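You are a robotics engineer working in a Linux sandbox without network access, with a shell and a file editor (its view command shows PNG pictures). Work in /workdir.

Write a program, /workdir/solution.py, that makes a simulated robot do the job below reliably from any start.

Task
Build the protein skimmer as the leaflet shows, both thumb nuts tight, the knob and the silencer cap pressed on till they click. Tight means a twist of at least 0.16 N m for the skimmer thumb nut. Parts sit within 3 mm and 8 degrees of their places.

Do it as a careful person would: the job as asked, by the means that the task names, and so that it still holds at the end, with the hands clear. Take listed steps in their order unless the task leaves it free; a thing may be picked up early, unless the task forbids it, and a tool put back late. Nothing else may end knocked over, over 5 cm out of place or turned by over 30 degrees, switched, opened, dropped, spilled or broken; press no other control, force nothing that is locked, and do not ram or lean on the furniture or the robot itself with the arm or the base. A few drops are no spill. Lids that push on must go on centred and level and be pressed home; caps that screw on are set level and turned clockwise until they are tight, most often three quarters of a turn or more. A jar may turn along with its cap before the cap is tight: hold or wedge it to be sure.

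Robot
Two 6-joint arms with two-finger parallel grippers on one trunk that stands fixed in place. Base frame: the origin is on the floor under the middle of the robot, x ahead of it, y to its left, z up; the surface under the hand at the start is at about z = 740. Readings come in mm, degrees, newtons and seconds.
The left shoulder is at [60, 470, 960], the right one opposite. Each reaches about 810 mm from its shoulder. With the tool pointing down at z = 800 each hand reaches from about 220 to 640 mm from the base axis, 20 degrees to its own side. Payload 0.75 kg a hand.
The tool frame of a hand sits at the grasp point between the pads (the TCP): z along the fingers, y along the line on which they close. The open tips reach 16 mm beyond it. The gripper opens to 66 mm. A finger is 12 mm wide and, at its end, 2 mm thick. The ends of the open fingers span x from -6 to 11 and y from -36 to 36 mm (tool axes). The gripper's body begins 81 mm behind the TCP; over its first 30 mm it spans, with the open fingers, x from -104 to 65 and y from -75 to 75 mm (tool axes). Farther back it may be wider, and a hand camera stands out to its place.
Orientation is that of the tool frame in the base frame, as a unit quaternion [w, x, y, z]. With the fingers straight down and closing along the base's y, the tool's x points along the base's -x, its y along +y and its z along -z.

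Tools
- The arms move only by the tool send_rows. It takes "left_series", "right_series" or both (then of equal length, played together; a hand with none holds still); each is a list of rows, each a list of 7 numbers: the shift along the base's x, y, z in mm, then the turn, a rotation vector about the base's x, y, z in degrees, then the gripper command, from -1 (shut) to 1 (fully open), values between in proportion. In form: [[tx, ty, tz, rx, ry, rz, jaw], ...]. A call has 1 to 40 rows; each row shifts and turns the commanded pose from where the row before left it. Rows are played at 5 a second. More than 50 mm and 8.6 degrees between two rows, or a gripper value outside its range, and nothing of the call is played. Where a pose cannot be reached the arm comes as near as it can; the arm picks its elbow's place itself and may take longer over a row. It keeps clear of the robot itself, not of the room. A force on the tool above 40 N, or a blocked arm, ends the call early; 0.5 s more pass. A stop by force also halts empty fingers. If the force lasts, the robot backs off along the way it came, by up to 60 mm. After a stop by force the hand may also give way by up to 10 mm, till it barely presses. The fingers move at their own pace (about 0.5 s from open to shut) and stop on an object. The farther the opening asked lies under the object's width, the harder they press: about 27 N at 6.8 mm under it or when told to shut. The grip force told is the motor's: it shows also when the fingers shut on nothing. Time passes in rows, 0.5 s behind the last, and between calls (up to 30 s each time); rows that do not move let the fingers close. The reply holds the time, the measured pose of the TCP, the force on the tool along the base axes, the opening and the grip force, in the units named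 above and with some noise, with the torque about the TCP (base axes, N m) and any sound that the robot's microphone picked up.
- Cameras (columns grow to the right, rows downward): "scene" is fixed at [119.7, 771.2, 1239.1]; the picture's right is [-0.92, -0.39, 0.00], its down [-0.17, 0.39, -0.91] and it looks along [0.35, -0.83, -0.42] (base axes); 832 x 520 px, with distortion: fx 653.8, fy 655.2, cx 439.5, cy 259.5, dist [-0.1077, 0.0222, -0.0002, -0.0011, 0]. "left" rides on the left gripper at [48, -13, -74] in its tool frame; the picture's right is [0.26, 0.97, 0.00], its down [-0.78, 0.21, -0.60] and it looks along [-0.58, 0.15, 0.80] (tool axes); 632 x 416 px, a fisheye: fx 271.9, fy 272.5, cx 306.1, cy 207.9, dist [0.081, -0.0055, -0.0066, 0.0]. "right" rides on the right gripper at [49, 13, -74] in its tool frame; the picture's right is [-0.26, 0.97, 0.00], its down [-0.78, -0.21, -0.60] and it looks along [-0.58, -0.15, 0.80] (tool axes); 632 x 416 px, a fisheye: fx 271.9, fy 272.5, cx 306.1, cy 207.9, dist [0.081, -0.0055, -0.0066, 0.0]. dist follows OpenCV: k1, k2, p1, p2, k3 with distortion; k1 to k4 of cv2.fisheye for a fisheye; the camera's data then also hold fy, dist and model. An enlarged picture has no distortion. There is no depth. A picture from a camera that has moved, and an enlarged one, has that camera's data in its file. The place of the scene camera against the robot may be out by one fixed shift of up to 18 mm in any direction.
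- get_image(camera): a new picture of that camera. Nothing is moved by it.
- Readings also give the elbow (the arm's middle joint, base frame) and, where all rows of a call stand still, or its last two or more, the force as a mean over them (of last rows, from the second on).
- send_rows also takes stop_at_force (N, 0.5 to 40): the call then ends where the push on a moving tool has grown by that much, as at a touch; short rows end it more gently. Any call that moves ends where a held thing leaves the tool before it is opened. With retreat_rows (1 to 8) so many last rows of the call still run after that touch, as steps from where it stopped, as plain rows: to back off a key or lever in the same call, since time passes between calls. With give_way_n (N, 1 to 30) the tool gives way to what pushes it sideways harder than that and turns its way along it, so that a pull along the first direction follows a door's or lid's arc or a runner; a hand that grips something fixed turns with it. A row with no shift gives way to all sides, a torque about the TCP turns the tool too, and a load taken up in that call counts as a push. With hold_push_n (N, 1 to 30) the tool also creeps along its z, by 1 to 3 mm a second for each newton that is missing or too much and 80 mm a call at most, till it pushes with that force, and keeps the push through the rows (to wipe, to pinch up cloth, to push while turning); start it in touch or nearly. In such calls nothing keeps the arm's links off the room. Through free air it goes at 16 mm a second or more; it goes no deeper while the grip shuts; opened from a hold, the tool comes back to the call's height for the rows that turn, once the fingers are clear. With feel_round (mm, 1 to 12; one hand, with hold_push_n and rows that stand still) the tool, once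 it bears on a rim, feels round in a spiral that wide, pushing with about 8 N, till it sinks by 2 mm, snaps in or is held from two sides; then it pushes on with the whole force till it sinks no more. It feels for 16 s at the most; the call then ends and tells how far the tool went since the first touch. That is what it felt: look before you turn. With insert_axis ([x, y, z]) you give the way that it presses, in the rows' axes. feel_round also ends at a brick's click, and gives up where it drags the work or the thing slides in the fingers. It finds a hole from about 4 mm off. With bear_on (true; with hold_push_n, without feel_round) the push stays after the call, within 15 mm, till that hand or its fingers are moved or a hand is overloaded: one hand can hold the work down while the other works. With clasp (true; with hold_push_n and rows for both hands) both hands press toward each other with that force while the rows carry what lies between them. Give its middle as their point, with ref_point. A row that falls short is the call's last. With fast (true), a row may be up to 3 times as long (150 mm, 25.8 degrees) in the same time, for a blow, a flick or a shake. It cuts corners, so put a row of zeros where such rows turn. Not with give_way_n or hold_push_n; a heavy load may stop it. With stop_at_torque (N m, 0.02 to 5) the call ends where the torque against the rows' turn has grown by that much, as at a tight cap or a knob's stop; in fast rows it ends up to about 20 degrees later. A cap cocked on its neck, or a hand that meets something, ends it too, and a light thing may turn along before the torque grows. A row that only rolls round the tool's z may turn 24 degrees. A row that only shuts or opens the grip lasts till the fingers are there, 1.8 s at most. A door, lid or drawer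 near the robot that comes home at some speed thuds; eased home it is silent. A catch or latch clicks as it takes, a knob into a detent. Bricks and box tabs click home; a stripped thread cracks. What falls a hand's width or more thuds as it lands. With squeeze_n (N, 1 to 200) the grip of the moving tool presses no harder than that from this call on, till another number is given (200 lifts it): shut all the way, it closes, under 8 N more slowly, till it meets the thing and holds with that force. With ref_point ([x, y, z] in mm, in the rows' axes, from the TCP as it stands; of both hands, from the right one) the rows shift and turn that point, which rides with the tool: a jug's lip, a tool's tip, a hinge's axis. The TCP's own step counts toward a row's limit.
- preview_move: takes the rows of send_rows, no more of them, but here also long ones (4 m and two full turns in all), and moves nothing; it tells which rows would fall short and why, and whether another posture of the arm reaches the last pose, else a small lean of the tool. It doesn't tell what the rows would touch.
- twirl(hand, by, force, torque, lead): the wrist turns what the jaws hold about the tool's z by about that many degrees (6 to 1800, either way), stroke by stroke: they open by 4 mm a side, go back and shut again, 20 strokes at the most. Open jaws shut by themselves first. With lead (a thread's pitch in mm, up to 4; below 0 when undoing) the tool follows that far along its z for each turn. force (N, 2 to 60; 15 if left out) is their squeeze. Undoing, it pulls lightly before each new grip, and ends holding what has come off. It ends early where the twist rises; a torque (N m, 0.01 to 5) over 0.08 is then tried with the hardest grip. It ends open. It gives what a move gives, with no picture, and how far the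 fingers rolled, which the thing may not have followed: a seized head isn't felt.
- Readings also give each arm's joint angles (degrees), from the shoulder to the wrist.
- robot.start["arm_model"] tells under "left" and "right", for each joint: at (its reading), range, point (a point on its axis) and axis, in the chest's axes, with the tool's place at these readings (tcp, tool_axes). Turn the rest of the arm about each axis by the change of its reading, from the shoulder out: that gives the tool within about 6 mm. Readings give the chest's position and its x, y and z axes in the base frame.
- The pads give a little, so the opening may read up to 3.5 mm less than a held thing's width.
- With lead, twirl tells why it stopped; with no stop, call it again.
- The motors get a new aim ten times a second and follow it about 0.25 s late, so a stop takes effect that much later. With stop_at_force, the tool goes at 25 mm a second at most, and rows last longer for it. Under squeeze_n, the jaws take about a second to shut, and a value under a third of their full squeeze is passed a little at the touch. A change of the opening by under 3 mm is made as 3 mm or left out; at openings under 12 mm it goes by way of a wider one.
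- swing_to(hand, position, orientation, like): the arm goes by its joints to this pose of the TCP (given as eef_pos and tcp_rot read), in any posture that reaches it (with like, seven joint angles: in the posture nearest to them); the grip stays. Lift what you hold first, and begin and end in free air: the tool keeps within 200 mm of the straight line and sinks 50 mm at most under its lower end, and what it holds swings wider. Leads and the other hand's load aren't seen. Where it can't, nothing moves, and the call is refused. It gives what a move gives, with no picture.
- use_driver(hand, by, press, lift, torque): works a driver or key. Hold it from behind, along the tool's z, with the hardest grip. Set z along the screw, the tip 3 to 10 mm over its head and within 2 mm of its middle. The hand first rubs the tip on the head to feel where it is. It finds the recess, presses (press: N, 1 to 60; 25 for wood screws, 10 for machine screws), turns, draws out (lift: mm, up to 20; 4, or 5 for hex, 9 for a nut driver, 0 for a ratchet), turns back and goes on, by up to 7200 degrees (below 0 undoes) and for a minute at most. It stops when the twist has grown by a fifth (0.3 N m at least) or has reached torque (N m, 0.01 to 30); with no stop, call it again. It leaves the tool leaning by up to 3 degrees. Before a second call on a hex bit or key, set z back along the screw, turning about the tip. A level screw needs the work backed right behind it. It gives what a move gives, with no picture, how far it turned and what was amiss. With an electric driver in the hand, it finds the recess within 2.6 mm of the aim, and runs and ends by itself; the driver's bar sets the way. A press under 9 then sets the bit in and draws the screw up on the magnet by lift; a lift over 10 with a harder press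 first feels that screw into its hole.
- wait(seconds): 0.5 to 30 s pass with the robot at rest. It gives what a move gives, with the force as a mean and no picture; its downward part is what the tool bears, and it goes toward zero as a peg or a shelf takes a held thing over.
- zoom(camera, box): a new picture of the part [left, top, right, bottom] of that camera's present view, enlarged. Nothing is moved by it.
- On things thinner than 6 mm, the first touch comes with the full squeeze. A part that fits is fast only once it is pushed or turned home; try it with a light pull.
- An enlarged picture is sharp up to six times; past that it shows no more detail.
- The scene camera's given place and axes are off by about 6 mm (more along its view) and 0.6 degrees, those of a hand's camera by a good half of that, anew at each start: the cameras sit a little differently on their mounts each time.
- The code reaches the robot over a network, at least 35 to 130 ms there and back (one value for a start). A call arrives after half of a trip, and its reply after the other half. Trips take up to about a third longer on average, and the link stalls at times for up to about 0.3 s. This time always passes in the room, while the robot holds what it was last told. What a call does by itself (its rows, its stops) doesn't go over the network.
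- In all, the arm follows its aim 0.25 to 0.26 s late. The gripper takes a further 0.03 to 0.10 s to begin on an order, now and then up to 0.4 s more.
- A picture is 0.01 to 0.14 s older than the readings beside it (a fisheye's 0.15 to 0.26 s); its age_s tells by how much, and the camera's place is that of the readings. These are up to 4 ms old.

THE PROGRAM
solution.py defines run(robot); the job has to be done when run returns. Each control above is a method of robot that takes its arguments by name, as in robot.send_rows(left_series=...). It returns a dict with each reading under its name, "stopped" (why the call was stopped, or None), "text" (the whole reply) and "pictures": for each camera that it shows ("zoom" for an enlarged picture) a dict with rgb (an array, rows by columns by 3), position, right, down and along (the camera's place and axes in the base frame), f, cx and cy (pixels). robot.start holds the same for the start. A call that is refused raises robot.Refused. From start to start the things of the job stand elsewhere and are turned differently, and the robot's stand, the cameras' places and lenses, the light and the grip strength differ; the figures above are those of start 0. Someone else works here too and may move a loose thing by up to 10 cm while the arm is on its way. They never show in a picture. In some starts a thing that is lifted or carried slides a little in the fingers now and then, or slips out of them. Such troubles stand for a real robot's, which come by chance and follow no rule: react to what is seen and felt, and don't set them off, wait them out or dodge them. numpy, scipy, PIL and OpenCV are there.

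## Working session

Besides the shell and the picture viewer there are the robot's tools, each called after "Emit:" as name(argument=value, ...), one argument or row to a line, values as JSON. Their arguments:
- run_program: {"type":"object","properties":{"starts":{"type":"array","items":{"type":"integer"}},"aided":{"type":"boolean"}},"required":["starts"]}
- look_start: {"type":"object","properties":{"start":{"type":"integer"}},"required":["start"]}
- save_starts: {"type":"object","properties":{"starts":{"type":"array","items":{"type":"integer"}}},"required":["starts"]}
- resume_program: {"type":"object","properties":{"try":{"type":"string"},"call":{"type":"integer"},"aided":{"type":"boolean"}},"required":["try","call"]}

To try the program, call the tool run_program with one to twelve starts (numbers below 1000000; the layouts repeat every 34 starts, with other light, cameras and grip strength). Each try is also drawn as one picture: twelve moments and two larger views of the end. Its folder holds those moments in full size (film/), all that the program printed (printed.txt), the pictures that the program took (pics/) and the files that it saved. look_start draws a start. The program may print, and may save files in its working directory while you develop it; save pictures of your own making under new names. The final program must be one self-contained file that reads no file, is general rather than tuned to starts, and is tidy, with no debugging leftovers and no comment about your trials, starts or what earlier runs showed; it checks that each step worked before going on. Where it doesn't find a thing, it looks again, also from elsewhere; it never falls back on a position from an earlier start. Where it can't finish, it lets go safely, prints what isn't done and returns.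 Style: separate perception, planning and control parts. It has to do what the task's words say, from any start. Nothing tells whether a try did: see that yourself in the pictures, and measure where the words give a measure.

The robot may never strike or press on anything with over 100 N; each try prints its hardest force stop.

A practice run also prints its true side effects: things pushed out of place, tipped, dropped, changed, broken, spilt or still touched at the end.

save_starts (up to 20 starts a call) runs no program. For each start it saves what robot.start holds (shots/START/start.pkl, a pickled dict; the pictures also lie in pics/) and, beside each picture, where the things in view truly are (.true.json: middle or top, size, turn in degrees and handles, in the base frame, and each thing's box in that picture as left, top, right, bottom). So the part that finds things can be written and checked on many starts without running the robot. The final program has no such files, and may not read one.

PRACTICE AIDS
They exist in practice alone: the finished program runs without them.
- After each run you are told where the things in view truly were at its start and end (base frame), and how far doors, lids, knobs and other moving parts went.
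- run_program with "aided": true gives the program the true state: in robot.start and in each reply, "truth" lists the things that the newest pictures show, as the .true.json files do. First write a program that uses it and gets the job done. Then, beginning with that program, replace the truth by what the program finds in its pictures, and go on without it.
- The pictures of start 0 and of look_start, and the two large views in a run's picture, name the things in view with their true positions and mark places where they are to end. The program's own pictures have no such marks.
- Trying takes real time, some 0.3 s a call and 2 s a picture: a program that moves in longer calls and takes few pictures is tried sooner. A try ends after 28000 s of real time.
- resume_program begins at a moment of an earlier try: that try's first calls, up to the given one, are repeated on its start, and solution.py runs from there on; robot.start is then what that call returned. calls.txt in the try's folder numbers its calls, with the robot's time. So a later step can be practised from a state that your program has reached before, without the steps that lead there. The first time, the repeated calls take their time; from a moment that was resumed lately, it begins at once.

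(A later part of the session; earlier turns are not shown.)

```bash
cd /workdir && sed -n 1,345p src/k_job.py
```

```text
# ======================================================================
# Control: looking round
# ======================================================================

FINDING_ORDER = ("base", "seal board", "pipe stand", "cone plate", "cup lid", "bubble plate", "collection cup", "pump",
                 "knob", "silencer", "silencer cap", "first nut", "second nut", "foam", "large seal", "small seal",
                 "body tube", "neck tube")
SURVEYS = ([(360, 450), (600, 450), (480, 360), (600, 270), (600, 90), (480, 180), (360, 90), (360, 270)],
           [(330, 360), (480, 520), (680, 380), (480, 270), (640, 180), (480, 40), (330, 0), (330, 180)])
TOLERANCES = np.array([3, 3, 8])
VANTAGES = ((390, 0, 0), (330, 0.7, -1), (330, -0.6, 1), (360, 0.35, 0.8), (360, -0.3, -0.8))


class Scout:
    """Takes the hands' cameras to where they find things."""

    def __init__(self, world, hands):
        self.world, self.hands, self.estimate = world, hands, world.estimate

    def overlook(self, arm, point, vantage):
        """Brings a camera over a point, if that can be done."""
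        distance, around, roll = vantage
        q = overlook(arm, point, distance, around * arm.sign, roll * arm.sign)
        if q is None:
            return False
        if not self.world.held_by(arm):
            arm.opening = Arm.OPEN
        try:
            self.hands.travel(arm, arm.pose_at(q))
        except Trouble:
            return False
        return True

    def cameras_over(self, point, most=3):
        """One after the other, cameras that have just been brought over a point."""
        arms = sorted(self.world.arms, key=lambda arm: norm(point - arm.origin))
        visits = (self.world.eyes[arm] for arm in arms for vantage in VANTAGES if self.overlook(arm, point, vantage))
        return itertools.islice(visits, most)

    def cameras_beside(self, point, radius):
        """One after the other, the two cameras, each just brought to where it sees a point from the side."""
        for arm in self.world.arms:
            self.hands.go_home(arm)
            yield from self.hands.watch(arm, point, radius)[1:]

    def view(self, camera, point, half):
        return View(camera, self.world.picture(camera, point + lattice((-half, half), (-half, half), [0])))

    def calibrate(self):
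        """Finds the base, and learns the errors of both arms by looking at it from several sides."""
        base, middle = self.world.things["base"], np.array([480, 0, TABLE_Z])
        for arm in self.world.arms:
            arm.anchor()
        for arm in self.world.arms:
            self.hands.go_home(arm)
            self.find_fingers(arm)
        if not any(self.find_base(camera, self.view(camera, middle, 200)) for camera in self.cameras_over(middle, 8)):
            raise Trouble("the base is not found")
        for arm in self.world.arms:
            sightings = (vantage for vantage in VANTAGES if self.overlook(arm, base.T[:3, 3] + 50 * EZ, vantage)
                         and self.world.look(self.world.eyes[arm], base, least=0.4))
            if len(list(itertools.islice(sightings, 4))) < 2:
                raise Trouble(f"the {arm.side} camera does not make out the base")
            self.hands.go_home(arm)
            log('offsets', arm.joints.offsets / DEG)  #D

    def find_fingers(self, arm):
        """Learns how a camera sits on its hand; the wrist rolls till the fingers show against a plain ground."""
        fits = []
        for roll in (0, 0.5, -0.5, -1):
            if not fits or self.hands.go(arm, home_posture(arm) + [0, 0, 0, 0, 0, roll * arm.sign]):
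                fits.append(self.world.fit_fingers(arm))
            if fits[-1].quality > 0.91:
                break
        self.world.accept(self.world.eyes[arm], max(fits, key=lambda fit: fit.quality), arm.tool)

    def find_base(self, camera, view):
        """Locates the base with a camera whose errors are not known yet."""
        base, fits = self.world.things["base"], []
        for _, T in Chart(self.world, [view]).guesses(base):
            self.estimate.put(base.frame, None, T, base.standing_spread(15))
            fits.append((self.world.fit(camera, view.picture, base.solids, base.frame), T))
        fit, T = max(fits, key=lambda entry: entry[0].quality, default=(None, None))
        if fit and fit.quality > 0.42:
            self.estimate.put(base.frame, None, T, base.standing_spread(60))
            self.world.accept(camera, fit, base.frame)
            base.located = True
        return base.located

    def missing(self):
        return [thing.name for thing in self.world.things.values() if not thing.located]

    def find_missing(self, views, lenient=False):
        """Locates what some views show of the missing things; gives whether none is missing now."""
        for name in FINDING_ORDER:
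            if not self.world.things[name].located:
                Chart(self.world, views, lenient).find(self.world.things[name])
        return not self.missing()

    def survey(self):
        """Looks over the whole table, if need be twice, till nothing is missing."""
        views = []
        for points, vantage, lenient in zip(SURVEYS, VANTAGES[::3], (False, True)):
            for arm in self.world.arms:
                for point in np.array([(x, y * arm.sign, TABLE_Z) for x, y in points]):
                    if self.overlook(arm, point, vantage):
                        views.append(self.view(self.world.eyes[arm], point, 165))
            self.world.table = Chart(self.world, views).table()
            if self.find_missing(views, lenient):
                return
        raise Lost(f"not found: {', '.join(self.missing())}")

    def sees(self, thing):
        """Whether a thing shows about where it is thought to be."""
        self.world.jostle(thing, 20)
        return any(self.world.look(camera, thing, least=0.36 if thing.glassy else 0.45)
                   for camera in self.cameras_over(thing.T[:3, 3], 2))

    def check_skimmer(self, doubted):
        """Locates the base anew with all that is on it, but not by a part that is in doubt; it may have been moved."""
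        base = self.world.things["base"]
        mark = self.world.marks(doubted, base)[0]
        self.estimate.loosen(base.frame, spreads(35, 0, 0, 10))
        around = base.T[:3, 3] + lattice((-170, 170), (-170, 170), [40])
        if not any(self.world.look(camera, mark, around=around, least=0.4) for camera in self.cameras_over(mark.T[:3, 3], 5)):
            self.search(base)
        self.world.jostle(base, 5)

    def inspect(self):
        """Measures what shows of the built skimmer anew from two sides; gives the steps whose parts are out of place."""
        base, parts = self.world.things["base"], [self.world.things[step.part] for step in LEAFLET]
        shown = [part for step, part in zip(LEAFLET, parts) if step.finish != "slip on"]
        for part in shown:
            self.estimate.loosen(part.frame, spreads(0.5, 0.5, min(2, 60 / part.height), 0))
        for camera in self.cameras_beside(base.T[:3, 3] + 170 * EZ, 60):
            self.world.look(camera, base, *shown[:3], least=0.4)
            self.world.look(camera, *shown[3:], around=base.T[:3, 3] + lattice((-70, 70), (-70, 70), (125, 265)), least=0.4)
        log('INSPECT', *['%s %.1f/%.1f/%.0f' % (s.part, *misfit(p, self.world.things[s.host].T @ pose(s.seat))) for s, p in zip(LEAFLET, parts)])  #D
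        return [step for step, part in zip(LEAFLET, parts)
                if np.any(misfit(part, self.world.things[step.host].T @ pose(step.seat)) > TOLERANCES)]

    def finds_at_seat(self, step):
        """Looks for a part all along the way into its seat; a seal may also hang askew on the rim."""
        part, host = self.world.things[step.part], self.world.things[step.host]
        reach, views = part.radius + 25, []
        around = apply(host.T, step.seat + lattice((-reach, reach), (-reach, reach), (-15, step.gates[0] + part.height)))
        for camera in self.cameras_beside(apply(host.T, step.seat + step.gates[0] * EZ), part.radius):
            self.world.look(camera, *self.world.marks(part, host))
            views.append(View(camera, self.world.picture(camera, around)))
        seat, chart = host.T @ pose(step.seat), Chart(self.world, views)
        guesses = [raised(seat, up) for up in np.linspace(0, step.gates[0], int(step.gates[0] / 9) + 2)]
        if step.finish == "slip on":
            guesses += [seat @ pose((step.gates[0] - 4) * EZ, rot_z(spin) @ rot_y(tilt * DEG))
                        for tilt, spins in ((22, SPINS[::12]), (46, SPINS[::6])) for spin in spins]
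        spread = spreads(2, 3, min(60 / part.height, 8), 0)
        quality, T = max((chart.test(part.solids, T, spread) for T in guesses), key=lambda tested: tested[0])
        log('  at seat', part.name, '%.2f' % quality, np.array(misfit(SimpleNamespace(T=T, round=True), seat)))  #D
        if quality > (0.38 if part.glassy else 0.48):
            self.estimate.put(part.frame, host.frame, inv(host.T) @ T, spread / 2)
            part.located = True
            return True
        return False

    def search(self, thing):
        """Looks for a thing round where it last was, and then everywhere."""
        self.world.lose(thing)
        point, views = thing.T[:3, 3], []
        for camera in self.cameras_over(point):
            views.append(self.view(camera, point, 165))
            if self.find_missing(views):
                return
        self.survey()


# ======================================================================
# The job
# ======================================================================

class Job:
    ATTEMPTS = 12

    def __init__(self, world):
        self.world, self.things = world, world.things
        self.planner = Planner(world)
        self.hands = Hands(world, self.planner)
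        self.scout = Scout(world, self.hands)
        self.left = list(LEAFLET)

    def run(self):
        self.scout.calibrate()
        self.scout.survey()
        checkpoint(self.world, 'surveyed')  #D
        self.make_room()
        self.build(LEAFLET)
        self.left = self.scout.inspect()

    def build(self, steps):
        self.planner.reserved = [(self.things["base"], self.things["base"].T)]
        for step in steps:
            checkpoint(self.world, '%d %s' % (LEAFLET.index(step), step.part))  #D
            if step.part == "first nut":
                self.pair_nuts(self.things["base"].T)
            self.insist(self.things[step.part], lambda: self.advance(step), step)
            self.left.remove(step)
        checkpoint(self.world, 'end')  #D

    def insist(self, thing, advance, step=None):
        """Repeats the next thing to do for a part till it is done, and sets right what goes wrong on the way."""
        upset, attempts = False, 0
        while attempts < self.ATTEMPTS:
            attempts += 1
            try:
                if upset:
                    self.recover(thing, step)
                    upset = False
                if advance():
                    return
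            except Trouble as trouble:
                print(f"{trouble}; looking again")
                log('TROUBLE', trouble)  #D
                upset, attempts = True, attempts + 5 * isinstance(trouble, Lost)
        raise Trouble(f"the {thing.name} could not be put in its place")

    def recover(self, thing, step):
        """Gets the hands clear, and finds out where the skimmer and a part are now."""
        arm = self.world.holder(thing)
        if arm and not grips(arm, thing):
            self.world.lose(thing)
            arm = None
        for each in self.world.arms:
            self.hands.back_off(each)
        if arm:
            self.world.slipped(arm, thing, 4)
        if thing is not self.things["base"]:
            self.scout.check_skimmer(thing)
        if not arm:
            at_seat = step and norm((thing.T[:3, 3] - apply(self.things[step.host].T, step.seat))[:2]) < 50
            if not (self.scout.finds_at_seat(step) if at_seat else thing.located and self.scout.sees(thing)):
                self.scout.search(thing)
            self.stand_up(thing)

    def stand_up(self, thing):
        """Puts a part that has fallen over back on its foot, if it can stand by itself."""
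        for _ in range(3):
            if thing.steady and thing.kind in FALLEN_TILTS and toppled(thing.T):
                self.shift(thing, lambda: self.planner.righting(thing))

    def take(self, thing, carry):
        if carry.arm is None:
            hindrance = self.planner.hindrance(thing)
            if hindrance:
                self.set_aside(hindrance, away_from=thing)
            raise Trouble(f"no hand could get at the {thing.name}")
        self.hands.pick(thing, carry)

    def shift(self, thing, plan):
        """Carries a part to another place on the table."""
        if not self.world.holder(thing):
            self.take(thing, plan())
        self.hands.set_down(thing)
        return True

    def set_aside(self, thing, away_from=None):
        self.insist(thing, lambda: self.shift(thing, lambda: self.planner.aside(thing, away_from)))

    def make_room(self):
        """Brings the base to where both hands work well.

        Loose parts are first cleared from there, and those that need an upright hand go to the arm that will fit them."""
        base, place = self.things["base"], self.planner.work_place()
        if place is None:
            raise Trouble("there is no place for the base within reach")
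        log('place', place[:2, 3], '%.0f' % (yaw_of(place) / DEG), 'from', base.T[:2, 3], '%.0f' % (yaw_of(base.T) / DEG))  #D
        self.planner.reserved = [(base, place)]
        for thing in self.planner.in_the_way(place):
            if thing.kind != "thumb nut":
                self.set_aside(thing)
        for nut, stud in self.pair_nuts(place):
            arm = self.planner.nearest_arm(stud)
            if arm is not self.planner.nearest_arm(nut.T[:3, 3]) or nut in self.planner.in_the_way(place):
                self.hand_over(nut, arm)
        axis = apply(place, LEAFLET[0].seat)
        for name, reach in UPRIGHT_REACH.items():
            if norm((axis - self.planner.nearest_arm(self.things[name].T[:3, 3]).origin)[:2]) > reach:
                self.hand_over(self.things[name], self.planner.nearest_arm(axis))
        for thing in self.planner.in_the_way(place):
            self.set_aside(thing)
        if norm(twist_between(base.T, place) / spreads(8, 8, 5, 5)) > 1:
            self.insist(base, lambda: self.shift(base, lambda: self.planner.carry(base, base.T, place)))

    def pair_nuts(self, place):
        """Gives each stud of the base at a place the nut that lies on its side."""
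        first, second, studs = self.things["first nut"], self.things["second nut"], apply(place, STUDS)
        if (studs[0] - studs[1])[1] * (first.T - second.T)[1, 3] < 0:
            first.name, second.name = second.name, first.name
            self.things.update({nut.name: nut for nut in (first, second)})
        return zip((self.things["first nut"], self.things["second nut"]), studs)

    def hand_over(self, part, arm):
        """Passes a part to an arm's side as far as that can be done; on the way it may rest where the base is to stand."""
        def hop():
            if not self.world.holder(part):
                carry = self.planner.route(part, place)[0]
                if carry.arm is None:
                    return True
                self.hands.pick(part, carry)
            self.hands.set_down(part)
            return norm((part.T - place)[:2, 3]) < 15

        place, reserved = self.planner.handy_place(part, arm), self.planner.reserved
        if place is not None:
            self.planner.reserved = []
            self.insist(part, hop)
            self.planner.reserved = reserved

    def advance(self, step):
        """Does what a part needs next; gives True once it is seen to sit fast in its place."""
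        part, host = self.things[step.part], self.things[step.host]
        _, height, tilt = misfit(part, host.T @ pose(step.seat))
        if part.frame.parent is not host.frame:
            self.bring(step)
        elif self.astray(step):
            self.set_right(step)
        elif step.finish == "screw":
            if part.secured:
                return True
            self.hands.screw(step)
        elif not part.secured or height > np.clip(0.8 + 0.25 * part.pushes, 1.4, 2.7) or tilt > 6:
            self.hands.push(step)
        else:
            return True
        return False

    def astray(self, step):
        """Whether a part that was let go at its seat lies neither squarely over it nor in it."""
        part, seat = self.things[step.part], self.things[step.host].T @ pose(step.seat)
        level, _, tilt = misfit(part, seat)
        return not ((level < 2.2 and tilt < 7) or lodged(part, seat, step))

    def set_right(self, step):
        """Mends a part that lies astray. Lifted, it could take its host along: so that comes last, after a second look."""
        level, height, _ = misfit(self.things[step.part], self.things[step.host].T @ pose(step.seat))
        caught = step.finish == "slip on" and level < 6 and height < step.gates[0] - 0.5
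```

```bash
cd /workdir && cat tools/zs.py; grep -n -i "thud\|stopped" runs/061_start186/calls.txt | cut -c1-260 | tail -20; echo; grep -n -i "thud\|stopped" runs/061_start188/calls.txt | cut -c1-260 | tail; sed -n 1000,1005p runs/061_start186/calls.txt | cut -c1-300
```

```text
"""zs.py RUN t0 t1 [cols size every]: sheet of the zoom pictures of a (clean) run between two robot times"""
from lib import *
d='/workdir/runs/'+sys.argv[1]
z=[l.split() for l in open(d+'/calls.txt') if 'zoom' in l]
fs=sorted(glob.glob(d+'/pics/*_zoom.png'),key=lambda s:int(s.split('/')[-1].split('_')[0]))
a=[int(v) for v in sys.argv[2:]]+[6,300,1][len(sys.argv)-4:]; ims=[]
for c,f in zip(z,fs):
    if a[0]<=float(c[1])<=a[1]:
        im=cv2.imread(f); cv2.putText(im,'%s %ds'%(c[0],float(c[1])),(5,40),0,1.3,(0,255,0),3); ims.append(im)
print(len(ims)); sheet(ims[::a[4]],a[2],a[3])

1000 1433.9 s zoom
1001 1441.0 s send_rows
1002 1442.5 s send_rows
1003 1443.6 s wait
1004 1443.7 s zoom
1005 1444.4 s zoom
```

```bash
cd /workdir && python3 tools/zs.py 061_start186 1560 1800 8 220 1; cp /tmp/m.png /tmp/m186.png; python3 tools/zs.py 061_start188 1600 1900 8 220 1;  cp /tmp/m.png /tmp/m188.png
```

```text
55
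65
```

View /tmp/m186.png

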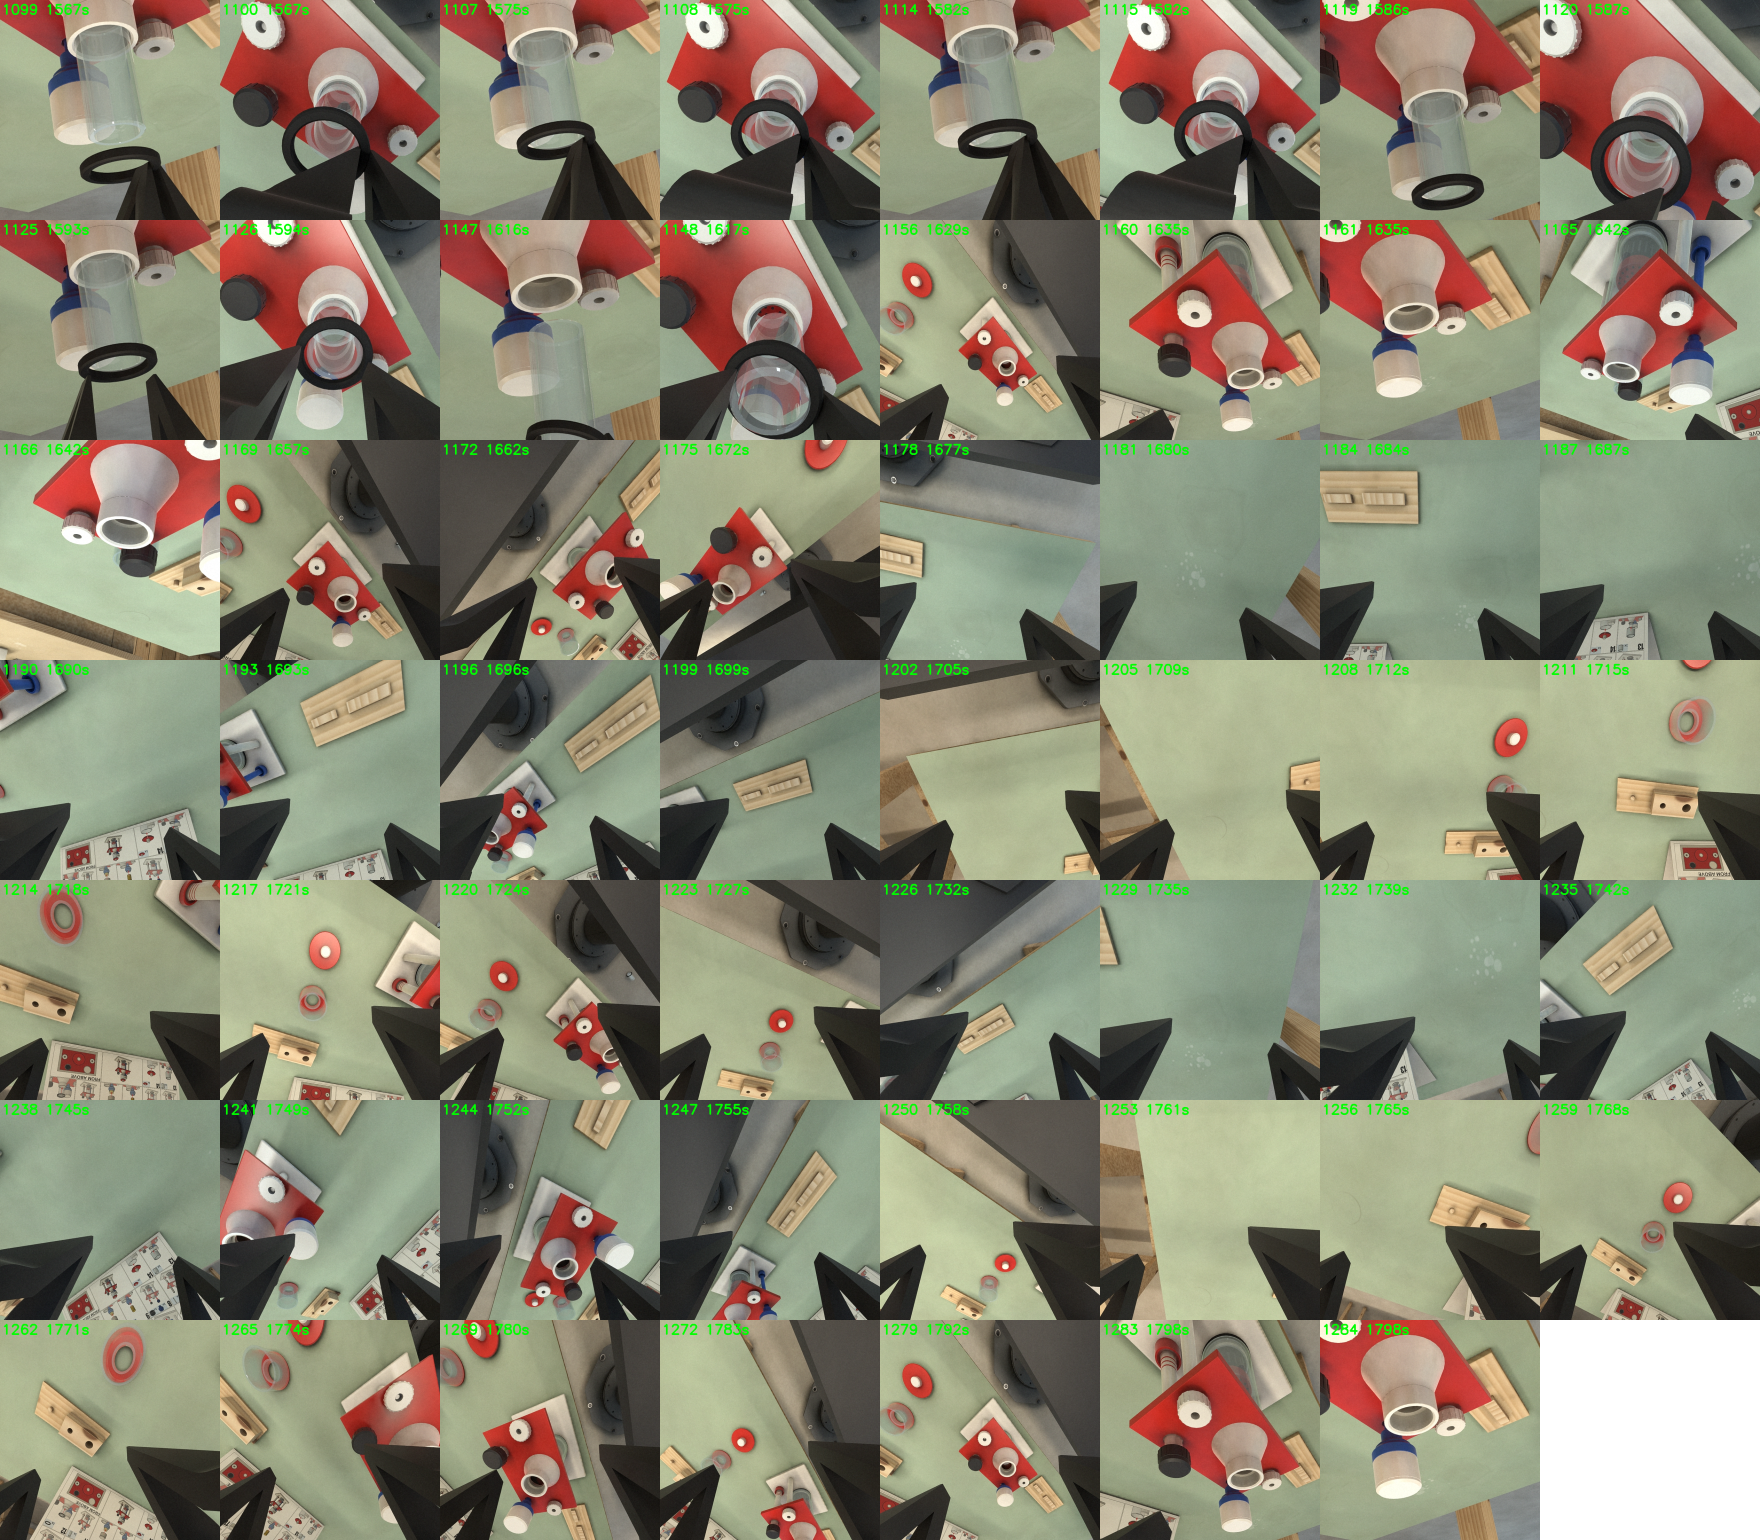

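View /tmp/m188.png

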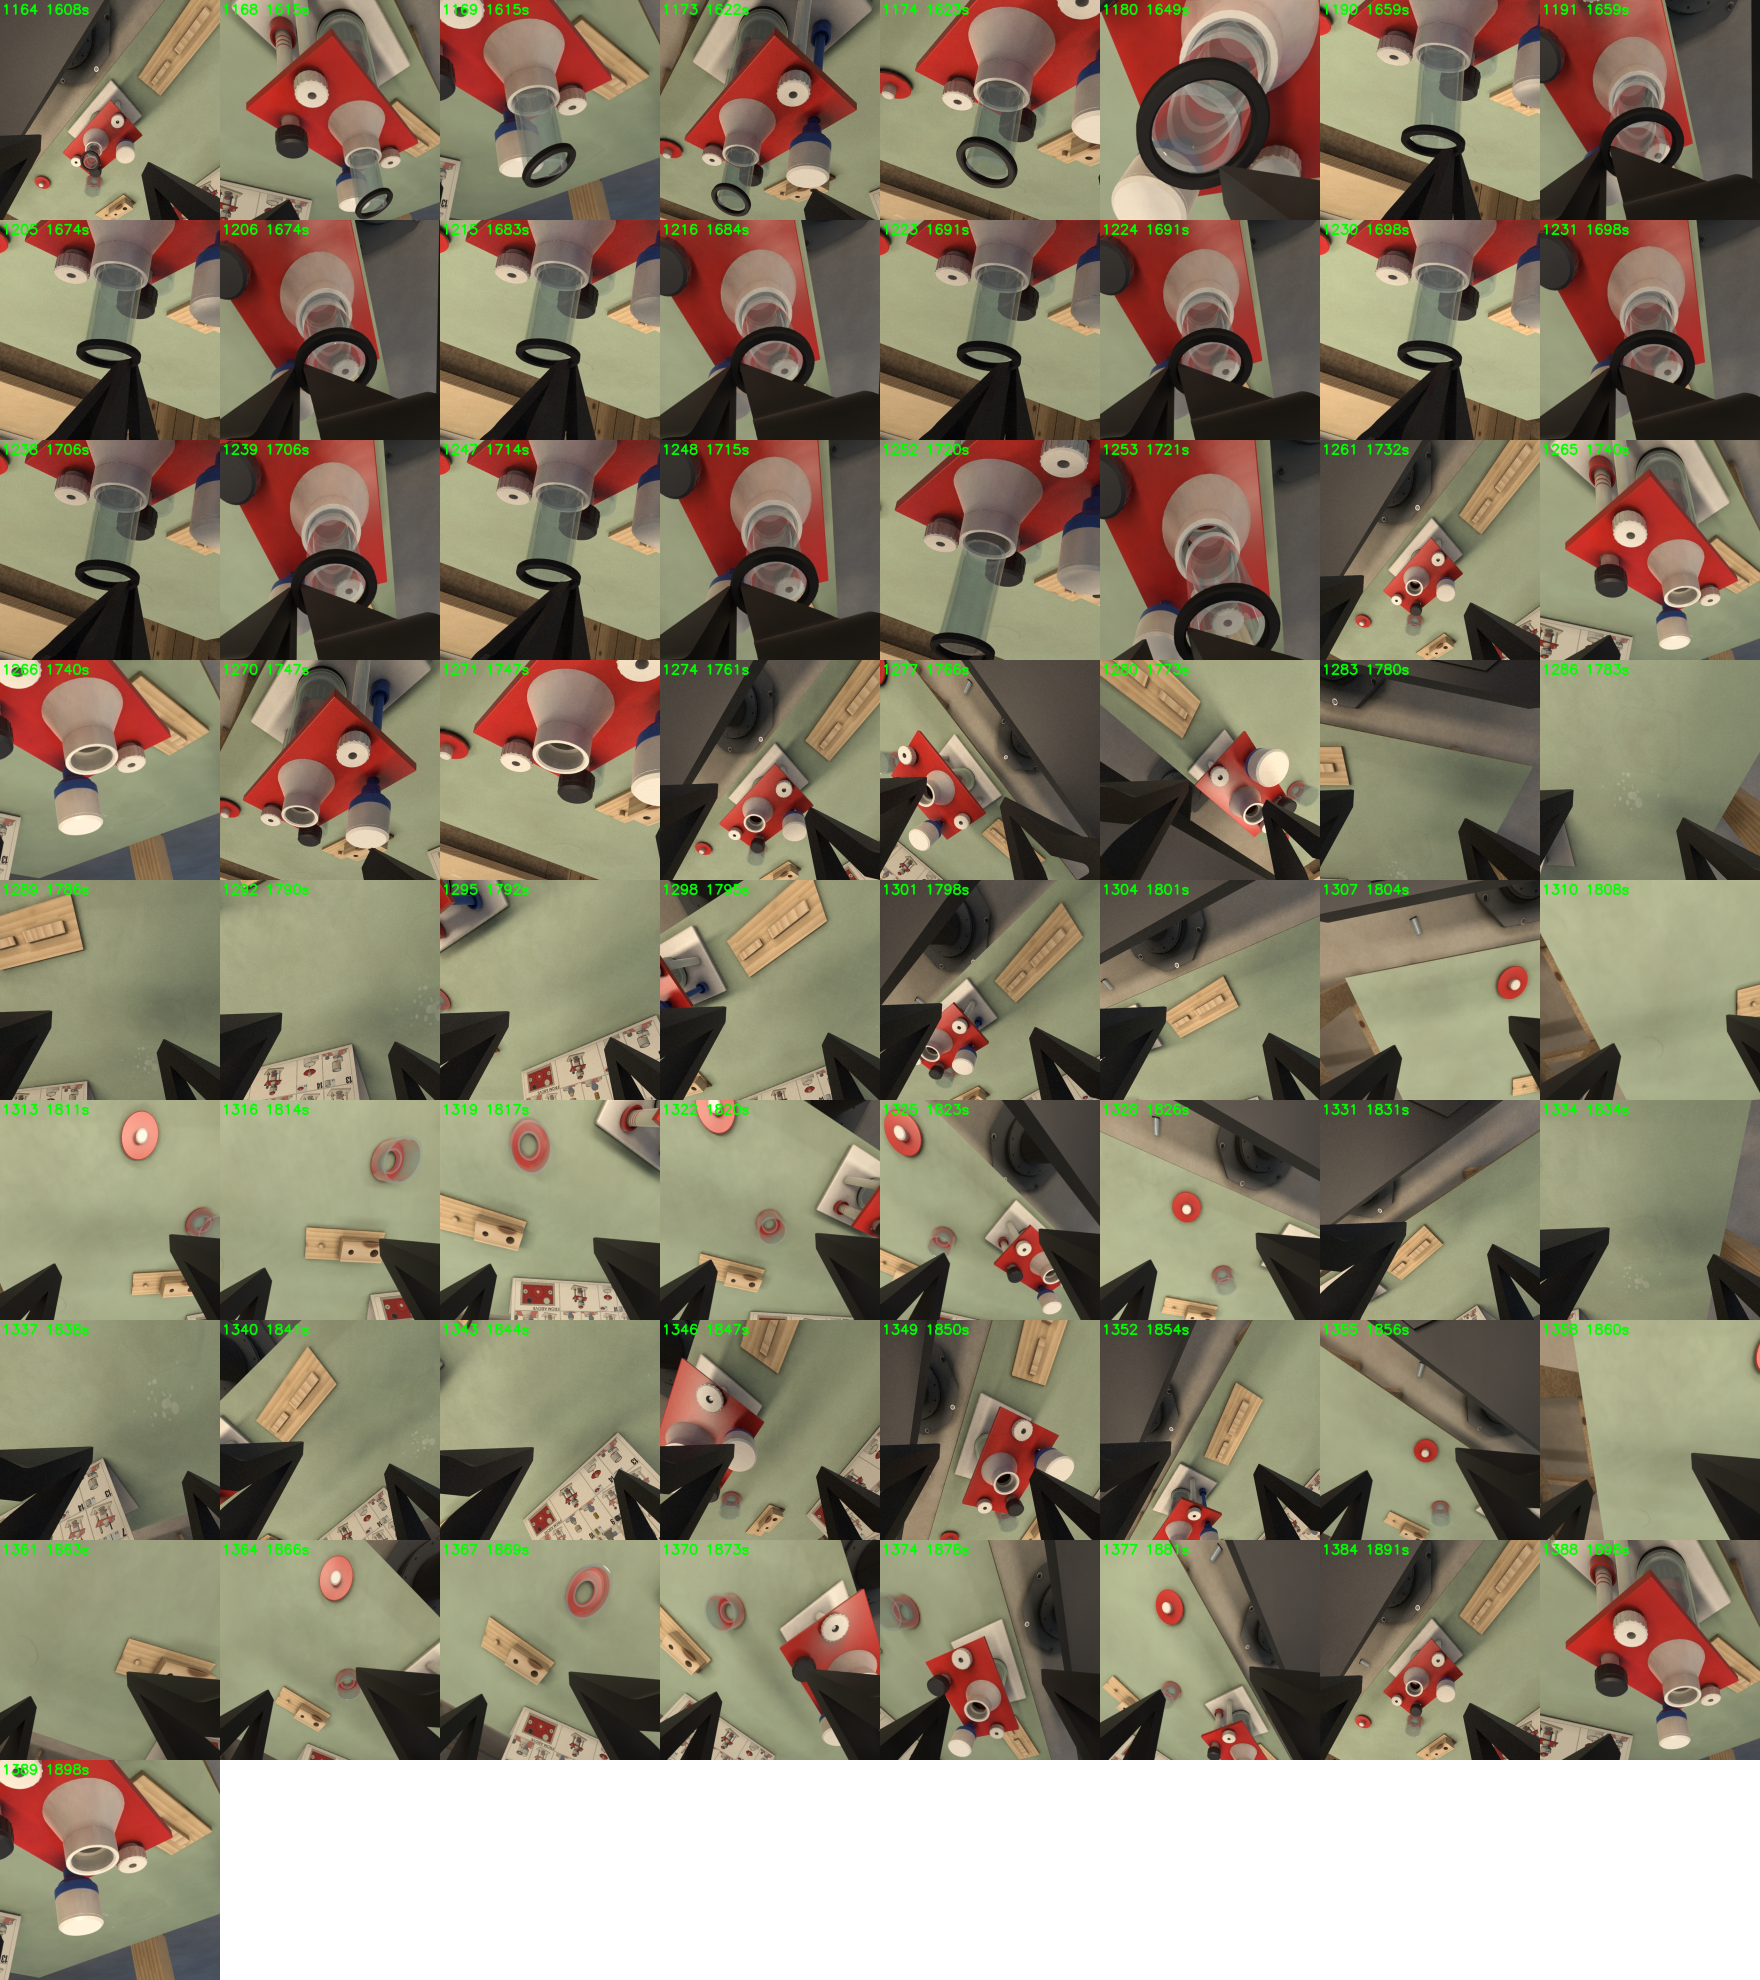

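```bash
cd /workdir && sed -n 1114,1150p runs/061_start186/calls.txt | tr '\n' ';'; echo; python3 tools/zs.py 061_start186 1580 1620 4 450 1; cp /tmp/m.png /tmp/m186.png; python3 tools/zs.py 061_start188 1540 1605 5 380 1;  cp /tmp/m.png /tmp/m188.png; sed -n 60,170p src/c_parts.py; grep -n "def ledge" -A14 src/*.py; grep -n "def open_width" -A14 src/*.py
```

```text
1114 1582.1 s zoom;1115 1582.7 s zoom;1116 1584.2 s send_rows;1117 1585.6 s send_rows;1118 1586.7 s wait;1119 1586.8 s zoom;1120 1587.6 s zoom;1121 1590.0 s send_rows;1122 1591.3 s send_rows;1123 1592.5 s send_rows;1124 1593.6 s wait;1125 1593.7 s zoom;1126 1594.2 s zoom;1127 1595.3 s send_rows;1128 1596.1 s swing_to;1129 1596.9 s send_rows;1130 1597.7 s send_rows;1131 1598.5 s send_rows;1132 1599.7 s send_rows;1133 1600.9 s send_rows;1134 1602.1 s send_rows;1135 1603.3 s send_rows;1136 1604.5 s send_rows;1137 1605.9 s send_rows;1138 1607.1 s send_rows;1139 1608.3 s send_rows;1140 1609.5 s send_rows;1141 1610.8 s send_rows;1142 1612.2 s send_rows;1143 1613.0 s swing_to;1144 1614.0 s send_rows;1145 1615.6 s send_rows;1146 1616.8 s wait;1147 1616.8 s zoom;1148 1617.8 s zoom;1149 1619.4 s send_rows;1150 1620.4 s send_rows;
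8
9
    "pump": [Lathe(BLACK, [(0, 0), (19, 0), (20, 1), (20, 37), (16.4, 40), (5.95, 40), (5.95, 54.5), (4.5, 56), (0, 56)])],
    "large seal": [seal(25.87, 29.13, 0.65)],
    "bubble plate": [Lathe(RED, [(6.5, 0), (23.55, 0), (23.55, 10.5), (22.55, 11.5), (6.5, 11.5)])],
    "body tube": [tube(GLASS, 25.85, 29, 0, 110)],
    "cone plate": [
        box(RED, (-79.9, 79.9), (-35.8, 61.9), (0.1, 7.9)),
        Lathe(WHITE, [(11, 8), (29, 8), (18, 30.5), (18, 50), (15.55, 50), (14.4, 48.8), (14.4, 36), (11, 36)]),
        *[rod(RED, radius, 7, 7.92, at) for radius, at in ((3.75, (66, 0)), (3.75, (-66, 0)), (5.8, (-46, 46)),
                                                           (8.8, (46, 46)))]],
    "thumb nut": [Lathe(WHITE, [(3.4, 0), (8, 0), (8, 6), (12.55, 6), (12.55, 16), (11.5, 17), (3.4, 17)])],
    "air pipe": [Lathe(BLUE, [(2.75, 0), (4, 0), (5, 1), (5, 144), (4, 145), (2.75, 145)])],
    "outlet pipe": [Lathe(WHITE, [(5.5, 0), (7, 0), (8, 1), (8, 149), (7, 150), (5.5, 150)])],
    "silencer": [Lathe(BLUE, [(5.4, 0), (8.9, 0), (8.9, 9.7), (15, 14.2), (15, 16), (18.5, 19.3), (18.5, 27), (15, 27),
                              (15, 35.6), (11.9, 35.6), (11.9, 16), (0, 16), (0, 12), (5.4, 12)])],
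    "knob": [Lathe(BLACK, [(8.3, 0), (14.25, 0), (14.25, 11.3), (13.85, 11.8), (13.85, 15.6), (11.8, 17.7), (0, 17.7),
                           (0, 12), (8.3, 12)])],
    "foam": [Lathe(YELLOW, [(0, 0), (9.8, 0), (11.2, 1.4), (11.2, 30.5), (9.7, 32), (0, 32)])],
    "silencer cap": [Lathe(WHITE, [(15.4, 0), (18.5, 0), (18.5, 24), (16.5, 26), (0, 26), (0, 22), (15.4, 22)])],
    "neck tube": [tube(GLASS, 11.15, 14, 0, 63.6)],
    "small seal": [seal(14.55, 19.05, 0.8)],
    "collection cup": [tube(RED, 14.65, 29.05, 0, 3), tube(GLASS, 26, 29.05, 3, 59.7), tube(GLASS, 14.65, 17.3, 3, 21.7)],
    "cup lid": [Lathe(RED, [(0, 0), (23.2, 0), (25.2, 2), (25.2, 6), (30, 6), (30, 9), (29, 10), (0, 10)]),
                Lathe(WHITE, [(0, 10), (9, 10), (9, 24), (7, 26), (0, 26)])],
}

RIDERS = {"seal board": {"large seal": (-40, 0, 17), "small seal": (40, 0, 17)},
          "pipe stand": {"outlet pipe": (-25, 0, 8), "air pipe": (25, 0, 8)}}


@functools.lru_cache
def cloud(kind):
    return surface(SHAPES[kind], 5.0)


FALLEN_TILTS = {"pump": (90,), "body tube": (90,), "neck tube": (90,), "air pipe": (90,), "outlet pipe": (90,), "foam": (90,),
                "thumb nut": (90, 180), "knob": (90, 180), "silencer": (64, 180), "silencer cap": (90, 180),
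                "collection cup": (90, 180)}


def resting(kind, tilt, spot=(0, 0), yaw=0.0):
    """The pose of a part that rests on the table, tilted by some degrees toward a yaw."""
    R = rot_z(yaw) @ rot_y(tilt * DEG)
    return pose([*spot, TABLE_Z - (cloud(kind) @ R[2]).min() * (tilt > 0)], R)


class Grip(NamedTuple):
    """Where the pads take a part: across its middle, or across its wall at a radius."""
    height: float
    width: float
    wall: float = 0.0
    lift: float = 25.0
    force: float = FULL_SQUEEZE
    centre: tuple = (0, 0)
    ledge: tuple = ()
    weight: float = 0.0


GRIPS = {
    "base": Grip(17, 50.3, centre=(0, -10), weight=4.2), "large seal": Grip(4.3, 3.1, wall=27.6, ledge=(52, 5)),
    "pump": Grip(30, 40), "bubble plate": Grip(7, 47.1), "body tube": Grip(99, 58),
    "cone plate": Grip(41, 36, weight=1.3), "thumb nut": Grip(10, 25.1),
    "air pipe": Grip(136, 10, lift=52), "outlet pipe": Grip(140, 16, lift=52), "silencer": Grip(24, 37, lift=40),
    "knob": Grip(10, 28.3), "foam": Grip(26, 22.4, force=12), "silencer cap": Grip(17, 37), "neck tube": Grip(54, 28),
    "small seal": Grip(4.3, 4.4, wall=16.8, ledge=(31.4, 5)), "collection cup": Grip(50, 58.1),
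    "cup lid": Grip(19, 18, ledge=(40, 10)),
}


class Finish(NamedTuple):
    """How deep and how near the middle a part lies once it has entered, the least and most force that push it home,
    and the depth from which it stays by itself."""
    depth: float
    leeway: float
    forces: tuple = ()
    hold: float = 2.0


FINISHES = {"set": Finish(2.2, 5, (5, 15)), "press": Finish(2.2, 5, (30, 35)), "click": Finish(0.4, 1.9, (30, 35)),
            "slip on": Finish(0.8, 1.5, (20, 30), 0.3), "screw": Finish(0.4, 1.9)}


class Step(NamedTuple):
    """A part goes to a seat in its host's axes; the gates are the heights above the seat at which it must enter."""
    part: str
    host: str
    seat: tuple
    gates: tuple
    finish: str = "set"
    loose_host: bool = False


LEAFLET = [
    Step("large seal", "base", (0, -10, 12), (11,), "slip on"),
    Step("pump", "base", (0, -10, 12), (11,)),
    Step("bubble plate", "pump", (0, 0, 40), (16,)),
    Step("body tube", "base", (0, -10, 17), (47, 6)),
    Step("cone plate", "base", (0, -10, 127), (17,)),
    Step("first nut", "base", (-66, -10, 135), (9,), "screw"),
    Step("second nut", "base", (66, -10, 135), (9,), "screw"),
    Step("air pipe", "base", (-46, 36, 12), (123, 14), "press"),
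    Step("outlet pipe", "base", (46, 36, 12), (123, 14), "press"),
    Step("silencer", "air pipe", (0, 0, 133), (12,)),
    Step("knob", "outlet pipe", (0, 0, 138), (12,), "click"),
    Step("foam", "silencer", (0, 0, 16), (19.6,)),
    Step("silencer cap", "silencer", (0, 0, 27), (21, 8.6), "click"),
    Step("neck tube", "cone plate", (0, 0, 36), (14,)),
    Step("small seal", "neck tube", (0, 0, 14), (49.6,), "slip on", loose_host=True),
    Step("collection cup", "neck tube", (0, 0, 19), (44.6,)),
    Step("cup lid", "collection cup", (0, 0, 53.2), (6.5,), "press"),
]
STUDS = [step.seat for step in LEAFLET if step.finish == "screw"]
src/h_plan.py:68:def ledge(thing):
src/h_plan.py-69-    """How far apart and how high on a part the fingertips push it: on its top rim, unless its grip names a better place."""
src/h_plan.py-70-    rim = [r for solid in thing.solids if isinstance(solid, Lathe) for r, z in solid.a if z == thing.height]
src/h_plan.py-71-    return GRIPS[thing.kind].ledge or (sum(rim) - 1.7, thing.height)
src/h_plan.py-72-
src/h_plan.py-73-
src/h_plan.py-74-def touch(thing, spin, lean):
src/h_plan.py-75-    """The tool's pose in a part's axes with the fingertips resting on its ledge."""
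src/h_plan.py-76-    R = tool_axes(spin, lean)
src/h_plan.py-77-    return pose(ledge(thing)[1] * EZ - R @ (PADS + [5 * np.sign(lean), 0, 2]), R)
src/h_plan.py-78-
src/h_plan.py-79-
src/h_plan.py-80-def open_width(thing):
src/h_plan.py-81-    return min(GRIPS[thing.kind].width + 12, Arm.OPEN)
src/h_plan.py-82-
src/h_plan.py:80:def open_width(thing):
src/h_plan.py-81-    return min(GRIPS[thing.kind].width + 12, Arm.OPEN)
src/h_plan.py-82-
src/h_plan.py-83-
src/h_plan.py-84-def way_up(T):
src/h_plan.py-85-    """The way by which a hand leaves a part at a pose, in the part's axes: along its axis, unless it has fallen over."""
src/h_plan.py-86-    return T[2, :3] if toppled(T) else EZ
src/h_plan.py-87-
src/h_plan.py-88-
src/h_plan.py-89-def over_grasp(T, G, by):
src/h_plan.py-90-    """The tool's pose some way up from a grasp of a part at a pose."""
src/h_plan.py-91-    return T @ shifted(G, by * way_up(T))
src/h_plan.py-92-
src/h_plan.py-93-
src/h_plan.py-94-def approach_height(thing, T, G):
```

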